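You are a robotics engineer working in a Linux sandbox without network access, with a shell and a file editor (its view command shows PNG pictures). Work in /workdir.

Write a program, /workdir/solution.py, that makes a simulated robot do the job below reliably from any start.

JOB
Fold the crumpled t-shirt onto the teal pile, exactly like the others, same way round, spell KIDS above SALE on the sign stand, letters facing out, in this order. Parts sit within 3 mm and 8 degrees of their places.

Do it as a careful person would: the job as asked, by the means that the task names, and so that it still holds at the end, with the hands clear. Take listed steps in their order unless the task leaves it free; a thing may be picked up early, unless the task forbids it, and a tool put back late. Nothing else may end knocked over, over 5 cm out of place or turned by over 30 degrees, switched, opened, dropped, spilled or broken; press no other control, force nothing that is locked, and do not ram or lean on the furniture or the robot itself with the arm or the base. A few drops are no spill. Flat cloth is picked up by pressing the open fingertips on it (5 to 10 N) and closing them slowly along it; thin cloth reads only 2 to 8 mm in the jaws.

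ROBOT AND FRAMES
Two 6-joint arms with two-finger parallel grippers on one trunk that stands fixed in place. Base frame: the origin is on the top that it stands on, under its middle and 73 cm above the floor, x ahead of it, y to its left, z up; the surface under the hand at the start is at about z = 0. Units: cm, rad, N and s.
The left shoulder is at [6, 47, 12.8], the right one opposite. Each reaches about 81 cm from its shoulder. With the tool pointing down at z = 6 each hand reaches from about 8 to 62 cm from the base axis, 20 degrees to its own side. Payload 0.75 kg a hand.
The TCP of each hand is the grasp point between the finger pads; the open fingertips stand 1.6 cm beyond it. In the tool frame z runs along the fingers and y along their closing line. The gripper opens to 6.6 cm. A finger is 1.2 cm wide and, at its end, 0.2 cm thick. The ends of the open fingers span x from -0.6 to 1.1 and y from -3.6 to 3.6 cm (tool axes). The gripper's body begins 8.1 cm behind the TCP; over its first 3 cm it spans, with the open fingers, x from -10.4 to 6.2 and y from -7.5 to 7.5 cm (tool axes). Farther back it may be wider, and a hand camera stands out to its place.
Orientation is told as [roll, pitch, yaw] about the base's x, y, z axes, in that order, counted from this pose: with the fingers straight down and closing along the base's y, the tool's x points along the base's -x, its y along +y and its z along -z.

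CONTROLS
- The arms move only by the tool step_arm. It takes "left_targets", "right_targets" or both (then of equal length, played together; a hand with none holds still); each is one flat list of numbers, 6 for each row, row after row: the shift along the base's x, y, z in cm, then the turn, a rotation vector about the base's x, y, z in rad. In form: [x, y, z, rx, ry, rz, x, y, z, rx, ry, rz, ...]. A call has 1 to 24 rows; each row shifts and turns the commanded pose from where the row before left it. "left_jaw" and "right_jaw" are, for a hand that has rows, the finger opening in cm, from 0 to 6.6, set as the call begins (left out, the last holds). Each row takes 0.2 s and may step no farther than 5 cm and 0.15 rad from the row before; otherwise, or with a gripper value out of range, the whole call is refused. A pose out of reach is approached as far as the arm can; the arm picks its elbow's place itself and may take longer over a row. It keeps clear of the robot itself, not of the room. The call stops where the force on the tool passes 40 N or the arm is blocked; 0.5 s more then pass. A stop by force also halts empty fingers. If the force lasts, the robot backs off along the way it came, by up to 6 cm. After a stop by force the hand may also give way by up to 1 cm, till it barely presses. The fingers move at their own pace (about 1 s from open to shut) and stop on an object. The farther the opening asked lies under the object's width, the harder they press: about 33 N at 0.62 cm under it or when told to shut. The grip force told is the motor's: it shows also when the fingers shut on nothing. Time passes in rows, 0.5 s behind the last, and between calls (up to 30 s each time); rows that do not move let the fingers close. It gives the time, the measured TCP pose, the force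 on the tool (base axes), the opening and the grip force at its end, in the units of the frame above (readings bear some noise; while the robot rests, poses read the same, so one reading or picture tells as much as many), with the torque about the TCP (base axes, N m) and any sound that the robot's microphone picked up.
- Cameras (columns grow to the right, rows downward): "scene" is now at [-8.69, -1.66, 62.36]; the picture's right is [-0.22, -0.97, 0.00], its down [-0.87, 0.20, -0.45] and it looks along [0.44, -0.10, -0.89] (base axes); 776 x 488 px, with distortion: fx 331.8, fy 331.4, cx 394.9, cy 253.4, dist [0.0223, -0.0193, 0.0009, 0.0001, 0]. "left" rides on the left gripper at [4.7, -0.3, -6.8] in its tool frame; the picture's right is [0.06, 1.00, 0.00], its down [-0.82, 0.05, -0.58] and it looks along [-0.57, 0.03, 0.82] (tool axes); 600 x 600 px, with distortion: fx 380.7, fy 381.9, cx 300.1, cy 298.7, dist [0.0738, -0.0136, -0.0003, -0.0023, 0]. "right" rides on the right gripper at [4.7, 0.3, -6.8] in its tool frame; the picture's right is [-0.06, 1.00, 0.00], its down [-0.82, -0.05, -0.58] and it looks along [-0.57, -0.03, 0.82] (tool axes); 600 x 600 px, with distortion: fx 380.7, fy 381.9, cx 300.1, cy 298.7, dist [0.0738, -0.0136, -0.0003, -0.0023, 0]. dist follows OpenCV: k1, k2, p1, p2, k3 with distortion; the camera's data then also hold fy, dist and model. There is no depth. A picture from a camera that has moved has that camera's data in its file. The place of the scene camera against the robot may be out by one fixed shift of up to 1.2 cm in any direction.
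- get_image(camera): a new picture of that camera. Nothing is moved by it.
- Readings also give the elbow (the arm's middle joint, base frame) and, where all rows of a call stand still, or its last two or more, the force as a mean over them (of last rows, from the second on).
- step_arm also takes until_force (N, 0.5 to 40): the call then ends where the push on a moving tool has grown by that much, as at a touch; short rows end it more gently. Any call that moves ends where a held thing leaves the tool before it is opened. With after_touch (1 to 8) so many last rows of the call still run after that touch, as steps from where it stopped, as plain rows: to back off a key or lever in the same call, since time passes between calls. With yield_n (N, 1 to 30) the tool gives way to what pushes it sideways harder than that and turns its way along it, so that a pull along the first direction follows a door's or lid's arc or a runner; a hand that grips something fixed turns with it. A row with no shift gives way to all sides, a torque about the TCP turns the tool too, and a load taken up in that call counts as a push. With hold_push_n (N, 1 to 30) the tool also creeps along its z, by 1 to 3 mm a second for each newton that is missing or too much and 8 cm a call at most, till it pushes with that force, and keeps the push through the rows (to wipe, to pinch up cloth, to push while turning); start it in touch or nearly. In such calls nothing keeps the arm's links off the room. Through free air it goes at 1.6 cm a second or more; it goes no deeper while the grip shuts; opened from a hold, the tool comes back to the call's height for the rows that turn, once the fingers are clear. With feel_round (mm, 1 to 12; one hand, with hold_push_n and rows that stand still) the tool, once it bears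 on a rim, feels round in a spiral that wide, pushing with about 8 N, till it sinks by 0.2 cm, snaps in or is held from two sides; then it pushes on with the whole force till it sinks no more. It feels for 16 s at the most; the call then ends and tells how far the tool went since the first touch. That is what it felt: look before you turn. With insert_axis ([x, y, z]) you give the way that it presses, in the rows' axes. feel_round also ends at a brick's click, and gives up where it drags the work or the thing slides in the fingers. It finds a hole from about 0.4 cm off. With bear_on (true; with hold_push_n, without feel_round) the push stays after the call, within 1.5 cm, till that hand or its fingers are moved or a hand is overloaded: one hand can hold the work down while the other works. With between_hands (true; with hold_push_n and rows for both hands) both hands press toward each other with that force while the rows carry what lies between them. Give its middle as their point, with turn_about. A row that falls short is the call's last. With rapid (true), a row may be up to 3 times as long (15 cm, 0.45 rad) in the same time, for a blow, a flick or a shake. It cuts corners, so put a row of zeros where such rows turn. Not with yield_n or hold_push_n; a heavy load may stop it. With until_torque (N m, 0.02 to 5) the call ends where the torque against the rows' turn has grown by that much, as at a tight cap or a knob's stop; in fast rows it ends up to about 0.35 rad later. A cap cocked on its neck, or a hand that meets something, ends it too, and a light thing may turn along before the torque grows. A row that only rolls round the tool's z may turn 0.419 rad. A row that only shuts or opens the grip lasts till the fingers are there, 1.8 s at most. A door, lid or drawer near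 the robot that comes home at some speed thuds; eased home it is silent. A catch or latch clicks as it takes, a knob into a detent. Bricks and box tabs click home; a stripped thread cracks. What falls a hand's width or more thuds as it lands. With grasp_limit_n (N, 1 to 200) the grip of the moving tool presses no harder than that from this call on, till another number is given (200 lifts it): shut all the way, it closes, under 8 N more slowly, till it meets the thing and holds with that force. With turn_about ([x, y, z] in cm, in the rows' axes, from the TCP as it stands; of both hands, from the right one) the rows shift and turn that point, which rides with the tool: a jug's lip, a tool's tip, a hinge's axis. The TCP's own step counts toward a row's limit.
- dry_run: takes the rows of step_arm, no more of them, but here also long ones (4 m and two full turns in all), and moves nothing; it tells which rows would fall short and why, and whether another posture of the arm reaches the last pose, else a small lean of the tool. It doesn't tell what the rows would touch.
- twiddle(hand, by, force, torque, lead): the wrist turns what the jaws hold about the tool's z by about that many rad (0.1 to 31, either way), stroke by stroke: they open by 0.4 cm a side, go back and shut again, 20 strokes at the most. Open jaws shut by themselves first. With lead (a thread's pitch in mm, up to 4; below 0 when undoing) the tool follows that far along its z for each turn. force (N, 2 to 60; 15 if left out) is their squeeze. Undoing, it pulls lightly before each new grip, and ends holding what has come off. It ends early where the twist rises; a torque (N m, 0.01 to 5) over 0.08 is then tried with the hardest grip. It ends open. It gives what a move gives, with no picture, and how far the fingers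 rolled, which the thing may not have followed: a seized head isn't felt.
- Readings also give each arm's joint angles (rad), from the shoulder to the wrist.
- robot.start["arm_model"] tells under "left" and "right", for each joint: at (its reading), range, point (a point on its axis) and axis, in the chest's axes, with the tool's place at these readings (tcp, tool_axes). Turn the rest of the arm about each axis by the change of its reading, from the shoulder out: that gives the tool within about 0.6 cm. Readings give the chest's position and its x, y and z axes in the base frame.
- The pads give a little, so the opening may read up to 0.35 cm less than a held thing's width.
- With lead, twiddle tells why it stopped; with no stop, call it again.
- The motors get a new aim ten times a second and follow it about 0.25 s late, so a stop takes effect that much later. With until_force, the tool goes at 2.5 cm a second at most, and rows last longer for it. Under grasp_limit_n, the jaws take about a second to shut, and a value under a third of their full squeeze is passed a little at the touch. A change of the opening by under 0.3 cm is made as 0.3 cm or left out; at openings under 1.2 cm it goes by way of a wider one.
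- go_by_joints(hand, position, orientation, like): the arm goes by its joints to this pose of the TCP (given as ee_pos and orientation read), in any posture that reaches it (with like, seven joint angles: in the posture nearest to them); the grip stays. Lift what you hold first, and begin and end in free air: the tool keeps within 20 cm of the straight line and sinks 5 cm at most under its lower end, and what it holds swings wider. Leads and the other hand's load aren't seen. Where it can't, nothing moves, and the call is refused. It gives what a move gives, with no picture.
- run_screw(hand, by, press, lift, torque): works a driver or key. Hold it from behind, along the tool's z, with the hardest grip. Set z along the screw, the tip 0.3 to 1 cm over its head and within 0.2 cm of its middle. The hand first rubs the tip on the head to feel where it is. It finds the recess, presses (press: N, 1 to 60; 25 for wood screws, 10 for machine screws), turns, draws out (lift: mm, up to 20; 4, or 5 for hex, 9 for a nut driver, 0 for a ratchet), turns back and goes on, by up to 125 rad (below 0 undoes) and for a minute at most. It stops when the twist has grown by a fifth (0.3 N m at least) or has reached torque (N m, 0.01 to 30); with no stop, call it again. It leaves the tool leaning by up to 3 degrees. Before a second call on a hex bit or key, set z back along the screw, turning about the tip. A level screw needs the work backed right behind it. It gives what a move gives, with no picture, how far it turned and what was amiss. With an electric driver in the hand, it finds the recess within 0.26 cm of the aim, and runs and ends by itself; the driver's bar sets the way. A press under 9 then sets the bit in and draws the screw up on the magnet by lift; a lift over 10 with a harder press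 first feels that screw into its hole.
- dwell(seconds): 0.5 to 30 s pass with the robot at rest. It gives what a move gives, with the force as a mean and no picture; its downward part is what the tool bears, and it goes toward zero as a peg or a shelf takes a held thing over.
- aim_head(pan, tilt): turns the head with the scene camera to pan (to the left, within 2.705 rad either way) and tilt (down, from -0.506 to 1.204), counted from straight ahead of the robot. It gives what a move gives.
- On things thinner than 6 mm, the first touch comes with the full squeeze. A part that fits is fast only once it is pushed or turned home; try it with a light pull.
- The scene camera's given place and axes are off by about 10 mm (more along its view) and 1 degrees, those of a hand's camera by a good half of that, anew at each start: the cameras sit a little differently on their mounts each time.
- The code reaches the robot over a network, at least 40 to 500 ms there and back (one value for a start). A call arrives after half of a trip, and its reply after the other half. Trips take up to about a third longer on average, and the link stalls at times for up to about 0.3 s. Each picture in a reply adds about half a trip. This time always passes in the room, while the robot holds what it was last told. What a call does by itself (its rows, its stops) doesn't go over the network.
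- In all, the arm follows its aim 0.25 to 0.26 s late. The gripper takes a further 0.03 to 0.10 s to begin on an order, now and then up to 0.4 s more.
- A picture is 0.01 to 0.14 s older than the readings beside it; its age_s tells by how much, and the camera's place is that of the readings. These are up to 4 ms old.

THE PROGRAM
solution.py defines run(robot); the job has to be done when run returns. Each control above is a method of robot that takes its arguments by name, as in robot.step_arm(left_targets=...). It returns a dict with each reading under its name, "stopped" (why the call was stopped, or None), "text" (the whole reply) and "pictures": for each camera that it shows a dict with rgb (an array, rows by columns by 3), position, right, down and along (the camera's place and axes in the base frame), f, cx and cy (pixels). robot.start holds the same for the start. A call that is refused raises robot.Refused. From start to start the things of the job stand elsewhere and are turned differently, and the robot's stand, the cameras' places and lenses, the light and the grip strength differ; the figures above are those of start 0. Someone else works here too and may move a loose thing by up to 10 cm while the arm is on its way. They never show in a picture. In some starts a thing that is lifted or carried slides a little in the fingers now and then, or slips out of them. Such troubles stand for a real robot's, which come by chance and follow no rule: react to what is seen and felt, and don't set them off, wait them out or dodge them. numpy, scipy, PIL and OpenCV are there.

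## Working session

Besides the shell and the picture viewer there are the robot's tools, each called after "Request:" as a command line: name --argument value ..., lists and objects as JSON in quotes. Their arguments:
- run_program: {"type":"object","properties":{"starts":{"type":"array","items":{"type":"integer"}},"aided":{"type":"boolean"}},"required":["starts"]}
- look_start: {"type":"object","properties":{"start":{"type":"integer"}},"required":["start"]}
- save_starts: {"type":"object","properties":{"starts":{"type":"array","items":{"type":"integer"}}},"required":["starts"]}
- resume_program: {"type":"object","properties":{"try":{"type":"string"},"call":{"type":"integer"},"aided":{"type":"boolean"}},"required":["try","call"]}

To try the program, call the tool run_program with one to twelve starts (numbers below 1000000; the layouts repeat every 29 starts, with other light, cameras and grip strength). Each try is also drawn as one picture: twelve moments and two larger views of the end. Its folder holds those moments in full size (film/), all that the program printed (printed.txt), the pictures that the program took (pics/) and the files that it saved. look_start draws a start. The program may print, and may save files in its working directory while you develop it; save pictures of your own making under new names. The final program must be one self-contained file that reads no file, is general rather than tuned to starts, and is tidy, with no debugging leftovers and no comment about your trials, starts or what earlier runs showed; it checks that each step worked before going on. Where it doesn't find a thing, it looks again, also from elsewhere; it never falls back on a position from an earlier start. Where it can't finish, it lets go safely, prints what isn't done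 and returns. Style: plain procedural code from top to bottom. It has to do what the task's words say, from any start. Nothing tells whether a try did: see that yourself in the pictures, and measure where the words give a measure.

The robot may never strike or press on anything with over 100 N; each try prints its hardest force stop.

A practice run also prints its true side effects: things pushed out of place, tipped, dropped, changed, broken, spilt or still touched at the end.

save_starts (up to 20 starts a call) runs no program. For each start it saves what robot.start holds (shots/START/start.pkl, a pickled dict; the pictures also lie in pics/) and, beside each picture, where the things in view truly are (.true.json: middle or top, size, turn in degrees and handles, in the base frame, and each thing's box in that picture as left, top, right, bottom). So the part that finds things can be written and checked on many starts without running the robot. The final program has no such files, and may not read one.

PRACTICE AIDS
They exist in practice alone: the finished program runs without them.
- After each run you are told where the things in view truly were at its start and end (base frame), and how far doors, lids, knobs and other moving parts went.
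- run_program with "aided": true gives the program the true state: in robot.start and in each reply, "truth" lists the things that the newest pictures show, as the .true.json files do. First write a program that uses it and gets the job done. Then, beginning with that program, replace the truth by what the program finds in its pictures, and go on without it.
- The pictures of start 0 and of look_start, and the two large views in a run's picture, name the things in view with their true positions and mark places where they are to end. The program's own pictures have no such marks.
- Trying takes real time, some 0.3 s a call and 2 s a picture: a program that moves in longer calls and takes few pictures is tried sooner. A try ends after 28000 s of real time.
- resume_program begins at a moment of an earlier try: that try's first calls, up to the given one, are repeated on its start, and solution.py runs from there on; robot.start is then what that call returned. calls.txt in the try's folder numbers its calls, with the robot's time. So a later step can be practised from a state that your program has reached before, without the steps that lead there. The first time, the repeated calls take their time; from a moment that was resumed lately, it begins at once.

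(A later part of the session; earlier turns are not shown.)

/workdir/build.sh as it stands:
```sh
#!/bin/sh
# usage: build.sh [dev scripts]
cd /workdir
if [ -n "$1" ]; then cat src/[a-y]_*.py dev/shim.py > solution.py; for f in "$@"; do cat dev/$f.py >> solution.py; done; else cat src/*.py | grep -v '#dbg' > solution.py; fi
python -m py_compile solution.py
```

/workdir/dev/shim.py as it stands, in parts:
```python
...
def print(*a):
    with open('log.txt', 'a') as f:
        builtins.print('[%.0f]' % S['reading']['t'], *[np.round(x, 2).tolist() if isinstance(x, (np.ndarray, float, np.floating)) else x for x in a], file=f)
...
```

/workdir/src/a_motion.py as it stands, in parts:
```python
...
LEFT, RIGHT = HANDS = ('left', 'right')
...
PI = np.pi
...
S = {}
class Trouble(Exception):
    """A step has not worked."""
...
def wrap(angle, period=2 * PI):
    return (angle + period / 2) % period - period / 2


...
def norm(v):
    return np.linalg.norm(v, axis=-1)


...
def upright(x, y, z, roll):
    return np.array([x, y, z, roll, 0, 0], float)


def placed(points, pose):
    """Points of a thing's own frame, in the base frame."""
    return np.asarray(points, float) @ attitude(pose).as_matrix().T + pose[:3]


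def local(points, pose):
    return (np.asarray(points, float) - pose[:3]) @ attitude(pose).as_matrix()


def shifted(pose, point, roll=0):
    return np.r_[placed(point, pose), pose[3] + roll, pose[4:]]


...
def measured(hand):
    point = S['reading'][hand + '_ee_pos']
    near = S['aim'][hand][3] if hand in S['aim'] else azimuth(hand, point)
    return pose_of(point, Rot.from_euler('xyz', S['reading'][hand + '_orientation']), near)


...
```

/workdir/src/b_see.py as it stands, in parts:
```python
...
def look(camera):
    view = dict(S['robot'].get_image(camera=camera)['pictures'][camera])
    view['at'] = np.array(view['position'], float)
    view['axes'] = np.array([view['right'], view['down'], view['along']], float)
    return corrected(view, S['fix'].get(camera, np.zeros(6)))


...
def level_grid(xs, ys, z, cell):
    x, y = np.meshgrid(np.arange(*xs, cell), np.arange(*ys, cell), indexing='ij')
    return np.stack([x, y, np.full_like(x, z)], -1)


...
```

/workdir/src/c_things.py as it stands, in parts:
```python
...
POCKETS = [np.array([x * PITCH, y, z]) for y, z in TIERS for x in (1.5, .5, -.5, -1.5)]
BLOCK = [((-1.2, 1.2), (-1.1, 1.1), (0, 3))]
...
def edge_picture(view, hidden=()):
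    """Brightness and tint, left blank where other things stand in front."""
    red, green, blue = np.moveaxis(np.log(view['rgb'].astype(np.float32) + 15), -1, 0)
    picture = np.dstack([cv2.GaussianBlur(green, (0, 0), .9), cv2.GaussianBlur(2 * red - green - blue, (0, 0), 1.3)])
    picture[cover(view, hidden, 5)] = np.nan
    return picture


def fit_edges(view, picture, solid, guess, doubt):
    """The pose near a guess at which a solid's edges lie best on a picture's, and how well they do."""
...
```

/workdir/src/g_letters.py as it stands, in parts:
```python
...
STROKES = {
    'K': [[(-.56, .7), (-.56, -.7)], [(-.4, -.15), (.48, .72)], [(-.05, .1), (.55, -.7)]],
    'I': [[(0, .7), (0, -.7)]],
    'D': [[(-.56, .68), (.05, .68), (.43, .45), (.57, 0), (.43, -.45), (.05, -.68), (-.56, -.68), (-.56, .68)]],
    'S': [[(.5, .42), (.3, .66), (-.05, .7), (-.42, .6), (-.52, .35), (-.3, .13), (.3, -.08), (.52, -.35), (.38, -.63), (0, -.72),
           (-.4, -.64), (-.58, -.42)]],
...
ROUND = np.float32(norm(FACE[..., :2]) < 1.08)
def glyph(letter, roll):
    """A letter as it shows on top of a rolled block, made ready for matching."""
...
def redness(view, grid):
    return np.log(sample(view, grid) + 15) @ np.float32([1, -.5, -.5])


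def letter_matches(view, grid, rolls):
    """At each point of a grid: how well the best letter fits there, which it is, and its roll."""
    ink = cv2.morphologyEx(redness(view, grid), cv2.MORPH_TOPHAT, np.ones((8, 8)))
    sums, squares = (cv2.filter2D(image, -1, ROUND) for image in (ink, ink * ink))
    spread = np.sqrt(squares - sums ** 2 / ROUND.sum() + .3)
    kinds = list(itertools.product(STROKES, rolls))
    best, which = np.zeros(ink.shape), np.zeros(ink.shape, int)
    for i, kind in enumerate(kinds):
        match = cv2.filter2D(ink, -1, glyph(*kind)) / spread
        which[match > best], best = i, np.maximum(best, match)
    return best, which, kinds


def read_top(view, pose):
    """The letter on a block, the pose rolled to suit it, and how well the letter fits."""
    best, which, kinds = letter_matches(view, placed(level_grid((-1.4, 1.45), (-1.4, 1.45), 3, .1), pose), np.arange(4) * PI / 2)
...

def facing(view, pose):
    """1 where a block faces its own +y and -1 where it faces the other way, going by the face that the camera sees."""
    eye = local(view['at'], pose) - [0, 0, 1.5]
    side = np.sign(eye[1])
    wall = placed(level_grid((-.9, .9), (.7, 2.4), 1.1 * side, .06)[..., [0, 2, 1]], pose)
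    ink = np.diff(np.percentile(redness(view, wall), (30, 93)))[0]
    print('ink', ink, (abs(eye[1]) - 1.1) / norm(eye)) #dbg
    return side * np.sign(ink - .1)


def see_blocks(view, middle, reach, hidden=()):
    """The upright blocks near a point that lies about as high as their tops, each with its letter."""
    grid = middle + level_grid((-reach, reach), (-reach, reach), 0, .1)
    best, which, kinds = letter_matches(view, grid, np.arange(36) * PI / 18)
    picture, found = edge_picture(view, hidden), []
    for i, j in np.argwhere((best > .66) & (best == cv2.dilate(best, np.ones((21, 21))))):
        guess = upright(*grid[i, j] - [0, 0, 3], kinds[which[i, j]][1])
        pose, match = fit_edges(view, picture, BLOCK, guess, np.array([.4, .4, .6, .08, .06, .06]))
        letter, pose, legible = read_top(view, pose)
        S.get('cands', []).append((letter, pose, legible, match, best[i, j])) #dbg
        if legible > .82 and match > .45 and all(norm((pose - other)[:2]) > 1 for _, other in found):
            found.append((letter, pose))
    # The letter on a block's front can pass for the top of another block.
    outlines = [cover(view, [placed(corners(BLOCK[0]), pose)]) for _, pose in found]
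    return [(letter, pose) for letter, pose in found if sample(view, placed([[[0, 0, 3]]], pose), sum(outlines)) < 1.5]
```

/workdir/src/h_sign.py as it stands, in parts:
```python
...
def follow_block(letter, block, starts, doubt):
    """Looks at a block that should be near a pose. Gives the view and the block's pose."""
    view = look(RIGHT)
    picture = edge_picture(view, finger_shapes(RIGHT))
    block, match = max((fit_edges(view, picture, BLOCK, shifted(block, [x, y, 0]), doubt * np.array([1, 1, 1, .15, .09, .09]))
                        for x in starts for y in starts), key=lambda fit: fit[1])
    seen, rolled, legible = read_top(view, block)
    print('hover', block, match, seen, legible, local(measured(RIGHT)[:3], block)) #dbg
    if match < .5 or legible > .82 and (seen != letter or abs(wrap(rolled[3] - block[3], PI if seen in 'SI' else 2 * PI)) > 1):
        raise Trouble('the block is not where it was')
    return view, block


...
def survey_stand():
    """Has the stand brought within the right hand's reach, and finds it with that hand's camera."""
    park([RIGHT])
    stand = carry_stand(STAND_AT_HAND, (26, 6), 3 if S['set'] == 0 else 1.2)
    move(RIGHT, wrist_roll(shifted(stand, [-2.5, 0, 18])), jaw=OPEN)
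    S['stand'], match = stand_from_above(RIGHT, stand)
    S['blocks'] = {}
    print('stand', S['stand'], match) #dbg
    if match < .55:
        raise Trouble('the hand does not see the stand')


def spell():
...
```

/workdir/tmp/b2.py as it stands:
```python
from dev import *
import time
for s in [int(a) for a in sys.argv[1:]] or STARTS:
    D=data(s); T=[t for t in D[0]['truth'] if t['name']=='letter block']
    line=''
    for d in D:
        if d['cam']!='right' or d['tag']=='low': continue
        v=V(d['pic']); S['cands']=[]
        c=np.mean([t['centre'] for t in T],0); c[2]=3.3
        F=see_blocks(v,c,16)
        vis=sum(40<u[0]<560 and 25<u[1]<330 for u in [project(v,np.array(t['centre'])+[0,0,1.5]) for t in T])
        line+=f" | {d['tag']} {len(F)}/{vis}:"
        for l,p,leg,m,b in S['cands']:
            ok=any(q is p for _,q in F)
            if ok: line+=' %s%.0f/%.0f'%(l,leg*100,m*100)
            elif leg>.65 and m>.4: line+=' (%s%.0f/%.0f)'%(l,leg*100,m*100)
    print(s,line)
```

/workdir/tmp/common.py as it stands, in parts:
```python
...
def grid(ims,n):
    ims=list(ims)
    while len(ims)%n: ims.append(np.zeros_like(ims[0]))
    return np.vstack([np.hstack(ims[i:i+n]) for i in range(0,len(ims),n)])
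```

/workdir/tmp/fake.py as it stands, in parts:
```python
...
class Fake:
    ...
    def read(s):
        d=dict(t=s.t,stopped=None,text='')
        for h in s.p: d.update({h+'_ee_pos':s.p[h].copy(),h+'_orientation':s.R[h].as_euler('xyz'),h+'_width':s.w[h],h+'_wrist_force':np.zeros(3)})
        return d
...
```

```bash
cd /workdir && python - <<'E'
s=open('src/g_letters.py').read()
a=s.index("def letter_matches"); b=s.index("def facing")
s=s[:a]+'''def letter_matches(view, grid, rolls):
    """For each letter and each roll: how well it fits at each point of a grid."""
    ink = cv2.morphologyEx(redness(view, grid), cv2.MORPH_TOPHAT, np.ones((8, 8)))
    sums, squares = (cv2.filter2D(image, -1, ROUND) for image in (ink, ink * ink))
    spread = np.sqrt(squares - sums ** 2 / ROUND.sum() + .3)
    return {(letter, roll): cv2.filter2D(ink, -1, glyph(letter, roll)) / spread for letter in STROKES for roll in rolls}


def read_top(view, block):
    """How well each letter fits on top of a block, in each of the four ways round."""
    matches = letter_matches(view, placed(level_grid((-1.4, 1.45), (-1.4, 1.45), 3, .1), block), np.arange(4) * PI / 2)
    return {kind: match[11:-11, 11:-11].max() for kind, match in matches.items()}


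'''+s[b:]
a=s.index("    best, which, kinds = letter_matches(view, grid, np.arange(36)"); b=s.index("    # The letter on a block's front")
s=s[:a]+'''    matches = letter_matches(view, grid, np.arange(36) * PI / 18)
    best, picture, found = np.max(list(matches.values()), 0), edge_picture(view, hidden), []
    for i, j in np.argwhere((best > .66) & (best == cv2.dilate(best, np.ones((21, 21))))):
        _, roll = max(matches, key=lambda kind: matches[kind][i, j])
        block, match = fit_edges(view, picture, BLOCK, upright(*grid[i, j] - [0, 0, 3], roll), np.array([.4, .4, .6, .08, .06, .06]))
        fits = read_top(view, block)
        letter, roll = max(fits, key=fits.get)
        rival = max(fits[kind] for kind in fits if kind[0] != letter)
        S.get('cands', []).append((letter, block, fits[letter, roll], match, rival)) #dbg
        if match > .45 and fits[letter, roll] > max(.8, rival + .12) and all(norm((block - other)[:2]) > 1 for _, other in found):
            found.append((letter, shifted(block, [0, 0, 0], roll)))
'''+s[b:]
open('src/g_letters.py','w').write(s)
s=open('src/h_sign.py').read()
s=s.replace('''    seen, rolled, legible = read_top(view, block)
    print('hover', block, match, seen, legible, local(measured(RIGHT)[:3], block)) #dbg
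    if match < .5 or legible > .82 and (seen != letter or abs(wrap(rolled[3] - block[3], PI if seen in 'SI' else 2 * PI)) > 1):
''','''    fits = read_top(view, block)
    print('hover', block, match, fits[letter, 0], max(fits.values()), local(measured(RIGHT)[:3], block)) #dbg
    if match < .5 or max(fits.values()) > max(.8, fits[letter, 0] + .2):
''')
s=s.replace('''    S['blocks'] = {}
    print('stand', S['stand'], match) #dbg
    if match < .55:
        raise Trouble('the hand does not see the stand')
''','''    print('stand', S['stand'], match) #dbg
    if match < .55:
        raise Trouble('the hand does not see the stand')
    S['blocks'] = dict(see_blocks(look(RIGHT), placed(POCKETS[S['set']] + [0, 0, 3], S['stand']), 2))
''')
open('src/h_sign.py','w').write(s)
E
cd tmp; sed -i "s/ok=any(q is p for _,q in F)/ok=any(norm((q-p)[:2])<1e-6 for _,q in F)/; s|line+=' %s%.0f/%.0f'%(l,leg\*100,m\*100)|line+=' %s%.0f/%.0f'%(l,leg*100,b*100)|; s|line+=' (%s%.0f/%.0f)'%(l,leg\*100,m\*100)|line+=' (%s%.0f/%.0f)'%(l,leg*100,b*100)|" b2.py; python b2.py 0 2 6 22; cd ..; ./build.sh k1
```

```text
0  | high 6/7: (E73/69) D92/58 A91/50 S89/61 I96/46 S89/60 L91/64 | mid 5/4: A91/47 (I76/57) S87/62 S87/58 I98/44 L90/66
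2  | high 6/7: A87/51 D82/66 (L77/66) I96/66 S89/66 L93/67 S92/65 | mid 3/4: (A67/48) I93/57 S89/61 L89/66
6  | high 6/7: D85/63 A90/51 (L75/70) L89/71 I97/46 S87/59 S91/63 | mid 4/4: L89/70 I98/44 S86/59 S90/63
22  | high 6/7: A91/48 D83/68 (L75/71) L93/67 I97/49 S89/64 S93/65 | mid 4/4: L90/68 I98/44 S92/63 S90/66
```

Request:
run_program --starts '[44,55,36,60,69,74,78,81]' --aided true

```text
start 44: the program ran to its end; ended at 394 s after 272 calls; force stops 0; side effects: none; picture: runs/058_start44/film.png
truly, at the start (base frame, cm): teal t-shirt middle [32.8, -4.9, 3.0], its own corners (two of the hem, then the upper outer ends) [[32.0, 2.2, 0.2], [32.6, -3.3, 0.1], [22.6, -8.5, 0.1], [40.3, 1.1, 0.1]], the middle of its top edge [30.1, -13.6, 0.4], 20% lying open; sign stand middle [34.7, 24.8, 2.7], turned -9.0 degrees; letter block middle [41.2, -34.6, 2.0], turned -32.0 degrees; letter block middle [33.1, -40.6, 2.0], turned -87.0 degrees; letter block middle [39.9, -45.8, 2.0], turned -99.0 degrees; letter block middle [33.1, -30.2, 2.0], turned -83.0 degrees; letter block middle [25.4, -36.2, 1.5], turned -174.0 degrees; letter block middle [40.7, -39.2, 2.0], turned -110.0 degrees; letter block middle [33.1, -35.4, 2.0], turned -99.0 degrees; letter block middle [39.9, -30.2, 2.0], turned -99.0 degrees; letter tray middle [36.5, -38.0, 0.6], turned -90.0 degrees; orange shorts middle [56.7, -42.9, 3.6], its own corners (two of the hem, then the upper outer ends) [[61.5, -46.9, 0.5], [59.5, -35.9, 0.5], [61.8, -34.2, 3.0], [65.8, -47.2, 0.9]], the middle of its top edge [57.5, -34.4, 4.9], 19% lying open; sorting tub middle [56.5, -42.0, 3.0], turned -90.0 degrees
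truly, at the end (base frame, cm): teal t-shirt middle [59.3, 6.7, 3.6], its own corners (two of the hem, then the upper outer ends) [[54.8, 10.5, 0.1], [57.8, 9.2, 3.1], [58.4, 4.7, 0.1], [60.1, 10.4, 0.1]], the middle of its top edge [61.6, 1.7, 0.4], 16% lying open; sign stand middle [35.0, 24.6, 2.7], turned -6.0 degrees; letter block middle [30.1, 22.3, 2.3], turned -6.0 degrees; letter block middle [33.2, 22.0, 2.3], turned -6.0 degrees; letter block middle [36.3, 21.7, 2.3], turned -6.0 degrees; letter block middle [39.6, 21.3, 2.3], turned -6.0 degrees; letter block middle [30.6, 27.9, 6.1], turned -7.0 degrees; letter block middle [33.8, 27.5, 6.1], turned -6.0 degrees; letter block middle [36.9, 27.2, 6.1], turned -6.0 degrees; letter block middle [40.1, 26.9, 6.1], turned -7.0 degrees; folded teal t-shirt middle [31.6, 46.6, 3.1], turned -88.0 degrees; folded teal t-shirt middle [32.1, 46.2, 1.0], turned -89.0 degrees; letter tray middle [36.5, -38.0, 0.6], turned -90.0 degrees; orange shorts middle [56.7, -42.9, 3.6], its own corners (two of the hem, then the upper outer ends) [[61.5, -46.9, 0.5], [59.5, -35.9, 0.5], [61.8, -34.2, 3.0], [65.8, -47.2, 0.9]], the middle of its top edge [57.5, -34.4, 4.9], 19% lying open; sorting tub middle [56.5, -42.0, 3.0], turned -90.0 degrees

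start 55: the program ran to its end; ended at 349 s after 274 calls; force stops 0; side effects: none; picture: runs/058_start55/film.png
truly, at the start (base frame, cm): teal t-shirt middle [32.8, -9.9, 3.0], its own corners (two of the hem, then the upper outer ends) [[32.0, -2.8, 0.2], [32.6, -8.3, 0.1], [22.6, -13.5, 0.1], [40.3, -3.9, 0.1]], the middle of its top edge [30.1, -18.6, 0.4], 20% lying open; sign stand middle [33.2, 17.3, 2.7], turned -117.0 degrees; letter block middle [39.9, -40.4, 2.0], turned -87.0 degrees; letter block middle [31.8, -46.5, 2.0], turned -101.0 degrees; letter block middle [39.9, -50.8, 2.0], turned -99.0 degrees; letter block middle [33.1, -35.2, 2.0], turned -83.0 degrees; letter block middle [25.7, -51.0, 1.5], turned -146.0 degrees; letter block middle [39.9, -45.6, 2.0], turned -83.0 degrees; letter block middle [32.1, -41.3, 2.0], turned 122.0 degrees; letter block middle [39.9, -35.2, 2.0], turned -99.0 degrees; folded teal t-shirt middle [31.2, 39.7, 3.1], turned -93.0 degrees; folded teal t-shirt middle [31.4, 38.9, 1.0], turned -95.0 degrees; sorting tub middle [60.8, 36.2, 3.0], turned -84.0 degrees; letter tray middle [36.5, -43.0, 0.6], turned -90.0 degrees; orange shorts middle [56.7, -47.9, 3.6], its own corners (two of the hem, then the upper outer ends) [[61.5, -51.9, 0.5], [59.5, -40.9, 0.5], [61.8, -39.2, 3.0], [65.8, -52.2, 0.9]], the middle of its top edge [57.5, -39.4, 4.9], 19% lying open; sorting tub middle [56.5, -47.0, 3.0], turned -90.0 degrees
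truly, at the end (base frame, cm): teal t-shirt middle [57.8, 6.7, 3.4], its own corners (two of the hem, then the upper outer ends) [[55.0, 9.2, 0.5], [59.9, 11.1, 3.9], [57.6, 3.4, 0.1], [54.5, 11.8, 0.1]], the middle of its top edge [60.6, -0.7, 0.2], 15% lying open; sign stand middle [34.9, 17.8, 2.7], turned -124.0 degrees; letter block middle [34.6, 12.1, 6.1], turned -125.0 degrees; letter block middle [33.5, 20.7, 2.3], turned -126.0 degrees; letter block middle [31.0, 18.3, 2.5], turned -118.0 degrees; letter block middle [29.9, 15.4, 2.3], turned -123.0 degrees; letter block middle [39.9, 20.3, 6.1], turned -123.0 degrees; letter block middle [38.2, 17.5, 6.1], turned -125.0 degrees; letter block middle [36.4, 14.8, 6.1], turned -124.0 degrees; letter block middle [35.2, 23.3, 2.3], turned -124.0 degrees; folded teal t-shirt middle [31.2, 39.7, 3.1], turned -93.0 degrees; folded teal t-shirt middle [31.4, 38.9, 1.0], turned -95.0 degrees; letter tray middle [36.5, -43.0, 0.6], turned -90.0 degrees; orange shorts middle [56.7, -47.9, 3.6], its own corners (two of the hem, then the upper outer ends) [[61.5, -51.9, 0.5], [59.5, -40.9, 0.5], [61.8, -39.2, 3.0], [65.8, -52.2, 0.9]], the middle of its top edge [57.5, -39.4, 4.9], 19% lying open; sorting tub middle [56.5, -47.0, 3.0], turned -90.0 degrees

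start 36: the program ran to its end; ended at 326 s after 294 calls; force stops 0; side effects: none; picture: runs/058_start36/film.png
truly, at the start (base frame, cm): teal t-shirt middle [30.2, -8.1, 3.0], its own corners (two of the hem, then the upper outer ends) [[31.0, -15.2, 0.2], [30.4, -9.7, 0.1], [40.4, -4.5, 0.1], [22.7, -14.1, 0.1]], the middle of its top edge [32.9, 0.6, 0.4], 20% lying open; sign stand middle [31.8, 18.2, 2.7], turned -34.0 degrees; letter block middle [37.7, -41.7, 2.0], turned 80.0 degrees; letter block middle [33.1, -45.6, 2.0], turned -87.0 degrees; letter block middle [39.9, -50.8, 2.0], turned -99.0 degrees; letter block middle [33.1, -35.2, 2.0], turned -83.0 degrees; letter block middle [25.7, -50.7, 1.5], turned -174.0 degrees; letter block middle [39.9, -45.6, 2.0], turned -83.0 degrees; letter block middle [33.1, -40.4, 2.0], turned -99.0 degrees; letter block middle [39.9, -35.2, 2.0], turned -99.0 degrees; folded teal t-shirt middle [32.3, 42.5, 3.1], turned -89.0 degrees; letter tray middle [36.5, -43.0, 0.6], turned -90.0 degrees; folded teal t-shirt middle [32.5, 42.1, 1.0], turned -90.0 degrees; orange shorts middle [56.7, -47.9, 3.6], its own corners (two of the hem, then the upper outer ends) [[61.5, -51.9, 0.5], [59.5, -40.9, 0.5], [61.8, -39.2, 3.0], [65.8, -52.2, 0.9]], the middle of its top edge [57.5, -39.4, 4.9], 19% lying open; sorting tub middle [56.5, -47.0, 3.0], turned -90.0 degrees; sorting tub middle [60.3, 36.1, 3.0], turned -95.0 degrees
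truly, at the end (base frame, cm): teal t-shirt middle [56.0, 5.7, 3.9], its own corners (two of the hem, then the upper outer ends) [[62.8, 0.2, 0.2], [56.8, 1.9, 1.9], [62.0, 8.9, 0.1], [46.0, 4.0, 0.1]], the middle of its top edge [58.4, 12.8, 0.8], 16% lying open; sign stand middle [32.6, 18.5, 2.7], turned -38.0 degrees; letter block middle [38.0, 17.7, 6.1], turned -38.0 degrees; letter block middle [29.6, 17.3, 2.3], turned -38.0 degrees; letter block middle [32.2, 15.2, 2.3], turned -38.0 degrees; letter block middle [34.8, 13.3, 2.3], turned -38.0 degrees; letter block middle [30.6, 23.5, 6.1], turned -38.0 degrees; letter block middle [33.1, 21.7, 6.1], turned -38.0 degrees; letter block middle [35.7, 19.7, 6.1], turned -38.0 degrees; letter block middle [27.1, 19.2, 2.3], turned -37.0 degrees; folded teal t-shirt middle [32.3, 42.5, 3.1], turned -89.0 degrees; folded teal t-shirt middle [32.5, 42.1, 1.0], turned -90.0 degrees; letter tray middle [36.5, -43.0, 0.6], turned -90.0 degrees; orange shorts middle [56.7, -47.9, 3.6], its own corners (two of the hem, then the upper outer ends) [[61.5, -51.9, 0.5], [59.5, -40.9, 0.5], [61.8, -39.2, 3.0], [65.8, -52.2, 0.9]], the middle of its top edge [57.5, -39.4, 4.9], 19% lying open; sorting tub middle [56.5, -47.0, 3.0], turned -90.0 degrees

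start 60: the program ran to its end; ended at 293 s after 247 calls; force stops 0; side effects: none; picture: runs/058_start60/film.png
truly, at the start (base frame, cm): teal t-shirt middle [32.8, -4.9, 3.0], its own corners (two of the hem, then the upper outer ends) [[32.0, 2.2, 0.2], [32.6, -3.3, 0.1], [22.6, -8.5, 0.1], [40.3, 1.1, 0.1]], the middle of its top edge [30.1, -13.6, 0.4], 20% lying open; sign stand middle [36.2, 26.0, 2.7], turned -88.0 degrees; letter block middle [38.3, -35.1, 2.0], turned -72.0 degrees; letter block middle [33.1, -40.6, 2.0], turned -87.0 degrees; letter block middle [39.9, -45.8, 2.0], turned -99.0 degrees; letter block middle [33.1, -30.2, 2.0], turned -83.0 degrees; letter block middle [25.9, -41.1, 1.5], turned -35.0 degrees; letter block middle [37.7, -39.8, 2.0], turned 96.0 degrees; letter block middle [33.1, -35.4, 2.0], turned -99.0 degrees; letter block middle [39.9, -30.2, 2.0], turned -99.0 degrees; letter tray middle [36.5, -38.0, 0.6], turned -90.0 degrees; orange shorts middle [56.7, -42.9, 3.6], its own corners (two of the hem, then the upper outer ends) [[61.5, -46.9, 0.5], [59.5, -35.9, 0.5], [61.8, -34.2, 3.0], [65.8, -47.2, 0.9]], the middle of its top edge [57.5, -34.4, 4.9], 19% lying open; sorting tub middle [56.5, -42.0, 3.0], turned -90.0 degrees
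truly, at the end (base frame, cm): teal t-shirt middle [59.8, 6.8, 3.7], its own corners (two of the hem, then the upper outer ends) [[56.9, 10.1, 0.4], [60.4, 9.9, 3.4], [58.7, 3.7, 0.1], [60.8, 10.7, 0.1]], the middle of its top edge [60.2, -1.3, 0.5], 15% lying open; sign stand middle [36.8, 26.3, 2.7], turned -88.0 degrees; letter block middle [36.2, 22.4, 5.0], turned -122.0 degrees; letter block middle [34.0, 27.8, 2.3], turned -87.0 degrees; letter block middle [34.1, 24.7, 2.3], turned -89.0 degrees; letter block middle [34.1, 21.4, 2.3], turned -88.0 degrees; letter block middle [39.5, 31.4, 6.3], turned -88.0 degrees; letter block middle [39.6, 28.0, 6.1], turned -88.0 degrees; letter block middle [39.7, 24.9, 6.1], turned -88.0 degrees; letter block middle [33.9, 31.1, 2.3], turned -89.0 degrees; folded teal t-shirt middle [32.3, 46.3, 3.1], turned -89.0 degrees; folded teal t-shirt middle [32.5, 45.9, 1.0], turned -90.0 degrees; letter tray middle [36.5, -38.0, 0.6], turned -90.0 degrees; orange shorts middle [56.7, -42.9, 3.6], its own corners (two of the hem, then the upper outer ends) [[61.5, -46.9, 0.5], [59.5, -35.9, 0.5], [61.8, -34.2, 3.0], [65.8, -47.2, 0.9]], the middle of its top edge [57.5, -34.4, 4.9], 19% lying open; sorting tub middle [56.5, -42.0, 3.0], turned -90.0 degrees

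start 69: the program ran to its end; ended at 349 s after 279 calls; force stops 0; side effects: none; picture: runs/058_start69/film.png
truly, at the start (base frame, cm): teal t-shirt middle [30.2, 1.9, 3.0], its own corners (two of the hem, then the upper outer ends) [[31.0, -5.2, 0.2], [30.4, 0.3, 0.1], [40.4, 5.5, 0.1], [22.7, -4.1, 0.1]], the middle of its top edge [32.9, 10.6, 0.4], 20% lying open; sign stand middle [37.8, 27.8, 2.7], turned 92.0 degrees; letter block middle [39.9, -30.4, 2.0], turned -87.0 degrees; letter block middle [33.1, -35.6, 2.0], turned -87.0 degrees; letter block middle [39.9, -40.8, 2.0], turned -99.0 degrees; letter block middle [33.1, -25.2, 2.0], turned -83.0 degrees; letter block middle [25.6, -32.3, 1.5], turned -73.0 degrees; letter block middle [39.9, -35.6, 2.0], turned -83.0 degrees; letter block middle [34.6, -31.1, 2.0], turned 84.0 degrees; letter block middle [39.9, -25.2, 2.0], turned -99.0 degrees; letter tray middle [36.5, -33.0, 0.6], turned -90.0 degrees; orange shorts middle [56.7, -37.9, 3.6], its own corners (two of the hem, then the upper outer ends) [[61.5, -41.9, 0.5], [59.5, -30.9, 0.5], [61.8, -29.2, 3.0], [65.8, -42.2, 0.9]], the middle of its top edge [57.5, -29.4, 4.9], 19% lying open; sorting tub middle [56.5, -37.0, 3.0], turned -90.0 degrees
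truly, at the end (base frame, cm): teal t-shirt middle [55.8, 5.7, 3.6], its own corners (two of the hem, then the upper outer ends) [[62.8, 0.1, 0.2], [58.9, 2.4, 0.9], [61.4, 6.6, 0.1], [47.2, 1.6, 0.1]], the middle of its top edge [57.5, 14.0, 0.2], 16% lying open; sign stand middle [38.1, 27.4, 2.7], turned 91.0 degrees; letter block middle [41.0, 22.6, 2.3], turned 89.0 degrees; letter block middle [41.0, 25.9, 2.3], turned 91.0 degrees; letter block middle [40.9, 29.1, 2.3], turned 91.0 degrees; letter block middle [40.9, 32.3, 2.3], turned 90.0 degrees; letter block middle [35.4, 22.5, 6.1], turned 91.0 degrees; letter block middle [35.4, 25.7, 6.1], turned 91.0 degrees; letter block middle [35.4, 29.0, 6.1], turned 92.0 degrees; letter block middle [35.2, 32.1, 6.1], turned 91.0 degrees; folded teal t-shirt middle [31.5, 50.5, 3.1], turned -87.0 degrees; folded teal t-shirt middle [31.9, 50.2, 1.0], turned -88.0 degrees; letter tray middle [36.5, -33.0, 0.6], turned -90.0 degrees; orange shorts middle [56.7, -37.9, 3.6], its own corners (two of the hem, then the upper outer ends) [[61.5, -41.9, 0.5], [59.5, -30.9, 0.5], [61.8, -29.2, 3.0], [65.8, -42.2, 0.9]], the middle of its top edge [57.5, -29.4, 4.9], 19% lying open; sorting tub middle [56.5, -37.0, 3.0], turned -90.0 degrees

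start 74: the program ran to its end; ended at 335 s after 305 calls; force stops 0; side effects: none; picture: runs/058_start74/film.png
truly, at the start (base frame, cm): teal t-shirt middle [32.8, -9.9, 3.0], its own corners (two of the hem, then the upper outer ends) [[32.0, -2.8, 0.2], [32.6, -8.3, 0.1], [22.6, -13.5, 0.1], [40.3, -3.9, 0.1]], the middle of its top edge [30.1, -18.6, 0.4], 20% lying open; sign stand middle [32.7, 20.8, 2.7], turned -10.0 degrees; letter block middle [38.5, -38.8, 2.0], turned -87.0 degrees; letter block middle [31.7, -44.0, 2.0], turned -87.0 degrees; letter block middle [38.6, -49.2, 2.0], turned -99.0 degrees; letter block middle [31.7, -33.6, 2.0], turned -83.0 degrees; letter block middle [26.4, -44.6, 1.5], turned 115.0 degrees; letter block middle [35.8, -43.5, 2.0], turned 44.0 degrees; letter block middle [31.7, -38.8, 2.0], turned -99.0 degrees; letter block middle [38.5, -33.6, 2.0], turned -99.0 degrees; letter tray middle [35.1, -41.4, 0.6], turned -90.0 degrees; orange shorts middle [56.7, -47.9, 3.6], its own corners (two of the hem, then the upper outer ends) [[61.5, -51.9, 0.5], [59.5, -40.9, 0.5], [61.8, -39.2, 3.0], [65.8, -52.2, 0.9]], the middle of its top edge [57.5, -39.4, 4.9], 19% lying open; sorting tub middle [56.5, -47.0, 3.0], turned -90.0 degrees; folded teal t-shirt middle [32.1, 41.2, 3.1], turned -89.0 degrees
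truly, at the end (base frame, cm): teal t-shirt middle [58.8, 7.0, 3.7], its own corners (two of the hem, then the upper outer ends) [[55.4, 10.8, 0.3], [59.6, 8.6, 1.2], [58.8, 3.7, 0.1], [58.4, 11.0, 0.1]], the middle of its top edge [60.2, 1.6, 0.6], 16% lying open; sign stand middle [32.2, 20.5, 2.7], turned -9.0 degrees; letter block middle [37.4, 22.4, 6.1], turned -9.0 degrees; letter block middle [30.2, 17.9, 2.3], turned -9.0 degrees; letter block middle [33.3, 17.4, 2.3], turned -9.0 degrees; letter block middle [36.5, 16.9, 2.3], turned -9.0 degrees; letter block middle [27.9, 24.0, 6.1], turned -9.0 degrees; letter block middle [31.0, 23.5, 6.1], turned -10.0 degrees; letter block middle [34.1, 22.9, 6.1], turned -9.0 degrees; letter block middle [26.9, 18.4, 2.3], turned -9.0 degrees; folded teal t-shirt middle [32.1, 41.2, 3.1], turned -89.0 degrees; folded teal t-shirt middle [32.4, 40.8, 1.0], turned -90.0 degrees; letter tray middle [35.1, -41.4, 0.6], turned -90.0 degrees; orange shorts middle [56.7, -47.9, 3.6], its own corners (two of the hem, then the upper outer ends) [[61.5, -51.9, 0.5], [59.5, -40.9, 0.5], [61.8, -39.2, 3.0], [65.8, -52.2, 0.9]], the middle of its top edge [57.5, -39.4, 4.9], 19% lying open; sorting tub middle [56.5, -47.0, 3.0], turned -90.0 degrees

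start 78: the program ran to its end; ended at 527 s after 412 calls; force stops 0; side effects: none; picture: runs/058_start78/film.png
truly, at the start (base frame, cm): teal t-shirt middle [27.8, -4.9, 3.0], its own corners (two of the hem, then the upper outer ends) [[27.0, 2.2, 0.2], [27.6, -3.3, 0.1], [17.6, -8.5, 0.1], [35.3, 1.1, 0.1]], the middle of its top edge [25.1, -13.6, 0.4], 20% lying open; sign stand middle [32.5, 26.5, 2.7], turned -90.0 degrees; letter block middle [34.9, -35.4, 2.0], turned -87.0 degrees; letter block middle [28.1, -40.6, 2.0], turned -87.0 degrees; letter block middle [34.9, -45.8, 2.0], turned -99.0 degrees; letter block middle [28.1, -30.2, 2.0], turned -83.0 degrees; letter block middle [20.2, -36.5, 1.5], turned 123.0 degrees; letter block middle [34.9, -40.6, 2.0], turned -83.0 degrees; letter block middle [28.1, -35.4, 2.0], turned -99.0 degrees; letter block middle [34.9, -30.2, 2.0], turned -99.0 degrees; letter tray middle [31.5, -38.0, 0.6], turned -90.0 degrees; orange shorts middle [51.7, -42.9, 3.6], its own corners (two of the hem, then the upper outer ends) [[56.5, -46.9, 0.5], [54.5, -35.9, 0.5], [56.8, -34.2, 3.0], [60.8, -47.2, 0.9]], the middle of its top edge [52.5, -34.4, 4.9], 19% lying open; sorting tub middle [51.5, -42.0, 3.0], turned -90.0 degrees
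truly, at the end (base frame, cm): teal t-shirt middle [59.6, 6.4, 3.5], its own corners (two of the hem, then the upper outer ends) [[57.4, 9.1, 0.1], [60.5, 8.8, 3.2], [59.3, 2.3, 0.1], [60.5, 12.0, 0.1]], the middle of its top edge [62.0, -0.9, 0.3], 16% lying open; sign stand middle [30.3, 21.5, 2.7], turned -34.0 degrees; letter block middle [34.9, -35.4, 2.0], turned -87.0 degrees; letter block middle [28.1, -40.6, 2.0], turned -87.0 degrees; letter block middle [34.9, -45.8, 2.0], turned -99.0 degrees; letter block middle [28.1, -30.2, 2.0], turned -83.0 degrees; letter block middle [20.2, -36.5, 1.5], turned 123.0 degrees; letter block middle [34.9, -40.6, 2.0], turned -83.0 degrees; letter block middle [28.1, -35.4, 2.0], turned -99.0 degrees; letter block middle [34.9, -30.2, 2.0], turned -99.0 degrees; folded teal t-shirt middle [29.2, 47.0, 3.1], turned -89.0 degrees; folded teal t-shirt middle [29.5, 46.5, 1.0], turned -90.0 degrees; letter tray middle [31.5, -38.0, 0.6], turned -90.0 degrees; orange shorts middle [51.7, -42.9, 3.6], its own corners (two of the hem, then the upper outer ends) [[56.5, -46.9, 0.5], [54.5, -35.9, 0.5], [56.8, -34.2, 3.0], [60.8, -47.2, 0.9]], the middle of its top edge [52.5, -34.4, 4.9], 19% lying open; sorting tub middle [51.5, -42.0, 3.0], turned -90.0 degrees; sorting tub middle [55.4, 37.7, 3.0], turned -89.0 degrees

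start 81: the program ran to its end; ended at 485 s after 358 calls; force stops 0; side effects: none; picture: runs/058_start81/film.png
truly, at the start (base frame, cm): teal t-shirt middle [30.2, 1.9, 3.0], its own corners (two of the hem, then the upper outer ends) [[31.0, -5.2, 0.2], [30.4, 0.3, 0.1], [40.4, 5.5, 0.1], [22.7, -4.1, 0.1]], the middle of its top edge [32.9, 10.6, 0.4], 20% lying open; sign stand middle [32.2, 29.9, 2.7], turned -16.0 degrees; letter block middle [39.9, -30.4, 2.0], turned -87.0 degrees; letter block middle [33.1, -35.6, 2.0], turned -87.0 degrees; letter block middle [39.9, -40.8, 2.0], turned -99.0 degrees; letter block middle [33.1, -25.2, 2.0], turned -83.0 degrees; letter block middle [26.2, -34.0, 1.5], turned -130.0 degrees; letter block middle [39.9, -35.6, 2.0], turned -83.0 degrees; letter block middle [33.1, -30.4, 2.0], turned -99.0 degrees; letter block middle [39.9, -25.2, 2.0], turned -99.0 degrees; letter tray middle [36.5, -33.0, 0.6], turned -90.0 degrees; orange shorts middle [56.7, -37.9, 3.6], its own corners (two of the hem, then the upper outer ends) [[61.5, -41.9, 0.5], [59.5, -30.9, 0.5], [61.8, -29.2, 3.0], [65.8, -42.2, 0.9]], the middle of its top edge [57.5, -29.4, 4.9], 19% lying open; sorting tub middle [56.5, -37.0, 3.0], turned -90.0 degrees
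truly, at the end (base frame, cm): teal t-shirt middle [56.5, 6.0, 3.9], its own corners (two of the hem, then the upper outer ends) [[63.7, 0.2, 0.1], [60.0, 4.1, 4.5], [63.0, 7.1, 0.1], [47.4, 3.9, 0.1]], the middle of its top edge [58.7, 12.4, 0.3], 16% lying open; sign stand middle [32.5, 29.9, 2.7], turned -13.0 degrees; letter block middle [27.2, 28.3, 2.3], turned -13.0 degrees; letter block middle [30.3, 27.6, 2.3], turned -14.0 degrees; letter block middle [33.5, 26.9, 2.3], turned -14.0 degrees; letter block middle [36.6, 26.1, 2.3], turned -14.0 degrees; letter block middle [28.5, 33.7, 6.1], turned -14.0 degrees; letter block middle [31.7, 33.0, 6.1], turned -13.0 degrees; letter block middle [34.7, 32.3, 6.1], turned -14.0 degrees; letter block middle [37.8, 31.5, 6.1], turned -14.0 degrees; folded teal t-shirt middle [31.5, 51.5, 3.1], turned -85.0 degrees; folded teal t-shirt middle [31.9, 51.4, 1.0], turned -87.0 degrees; letter tray middle [36.5, -33.0, 0.6], turned -90.0 degrees; orange shorts middle [56.7, -37.9, 3.6], its own corners (two of the hem, then the upper outer ends) [[61.5, -41.9, 0.5], [59.5, -30.9, 0.5], [61.8, -29.2, 3.0], [65.8, -42.2, 0.9]], the middle of its top edge [57.5, -29.4, 4.9], 19% lying open
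```

```bash
cd /workdir; ls; wc -l src/*.py; cat tmp/lg.sh; cd tmp; sh lg.sh 058_start78 | head -80
```

```text
__pycache__
build.sh
dev
pics
runs
shots
solution.py
src
start0
tmp
  224 src/a_motion.py
  139 src/b_see.py
  167 src/c_things.py
   59 src/d_stand.py
  301 src/e_spread.py
  290 src/f_fold.py
   71 src/g_letters.py
  200 src/h_sign.py
 1451 total
cut -c1-400 /workdir/runs/$1/log.txt | grep -v "${2:-down}" | sed "s/ aim.*//; s/, /,/g; s/'own_corners.*'neck/neck/; s/'open_share.*//" | cut -c1-${3:-175}
ls /workdir/runs/$1/pics | grep png | sed 's/_scene.png//; s/.png//' | tr '\n' ' '
[34] nip left [28.74,-5.2,2.82,-1.16,-0.02,-0.01] w 0.62 F [0.5,1.4,6.0]
[45] LETTER K
[52] the hand does not see the stand
[67] the hand does not see the stand
[92] grip [32.75,27.44,2.8,1.83,-0.13,-0.04] 0.79 0.0
[92] the stand is not in the grip
[116] grip [32.87,27.41,2.8,1.86,-0.13,-0.04] 0.79 0.0
[116] the stand is not in the grip
[144] grip [32.17,30.42,2.78,1.9,-0.12,-0.05] 0.72 0.0
[144] the stand is not in the grip
[151] the stand cannot be moved
[172] grip [32.38,27.15,2.8,1.9,-0.12,-0.05] 0.78 0.0
[172] the stand is not in the grip
[196] grip [32.19,30.46,2.8,1.9,-0.13,-0.05] 0.71 0.0
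[196] the stand is not in the grip
[220] grip [31.64,30.23,2.8,1.95,-0.13,-0.05] 0.72 0.0
[220] the stand is not in the grip
[242] grip [32.35,27.08,2.8,1.96,-0.13,-0.05] 0.79 0.0
[242] the stand is not in the grip
[272] grip [31.46,25.72,2.79,2.22,-0.11,-0.08] 0.79 0.0
[272] the stand is not in the grip
[278] the stand cannot be moved
[297] grip [31.48,25.65,2.9,2.22,-0.11,-0.08] 0.78 0.0
[297] the stand is not in the grip
[326] grip [30.99,25.39,2.82,2.26,-0.11,-0.09] 0.77 0.0
[326] the stand is not in the grip
[349] grip [30.95,25.18,2.86,2.3,-0.1,-0.09] 0.79 0.0
[349] the stand is not in the grip
[371] grip [30.93,25.29,2.84,2.3,-0.11,-0.09] 0.77 0.0
[371] the stand is not in the grip
[395] grip [30.37,24.82,2.86,2.34,-0.11,-0.1] 0.8 0.0
[395] the stand is not in the grip
[401] the stand cannot be moved
[418] grip [30.73,25.07,2.82,2.35,-0.11,-0.1] 0.79 0.0
[418] the stand is not in the grip
[442] grip [29.59,22.62,2.89,2.65,-0.07,-0.13] 0.81 0.0
[442] the stand is not in the grip
[470] grip [29.53,22.6,2.85,2.69,-0.07,-0.13] 0.81 0.0
[470] the stand is not in the grip
[497] grip [29.55,22.59,2.9,2.69,-0.07,-0.13] 0.81 0.0
[497] the stand is not in the grip
[520] grip [29.38,22.03,2.93,2.77,-0.06,-0.14] 0.8 0.0
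[520] the stand is not in the grip
[526] the stand cannot be moved
[527] TROUBLE Trouble('the letter K is not set')
000_left 000_right 000 003 005 007 010 013_left 014_right 018 019 020 021 036 039_left 045 048_left 052_left 058 062_left 066_left 069_left 072_left 081 084_left 088_left 091_left 093_left 102 105_left 109_left 112_left 116_left 120_left 130 133_left 137_left 140_left 144_left 152 155_left 158_left 162_left 164_left 172 175_left 178_left 182_left 184_left 192 195_left 198_left 201_left 209 212_left 216_left 220_left 225_left 229_left 239 242_left 245_left 248_left 250_left 258 261_left 265_left 269_left 273_left 277_left 284 287_left 290_left 294_left 302 305_left 308_left 311_left 319 322_left 326_left 329_left 331_left 341 344_left 347_left 350_left 357 360_left 364_left 367_left 370_left 378 381_left 384_left 388_left 392_left 396_left 404 407_left 410_left 414_left 418_left 421_left 429 432_left 435_left 439_left 441_left 
```

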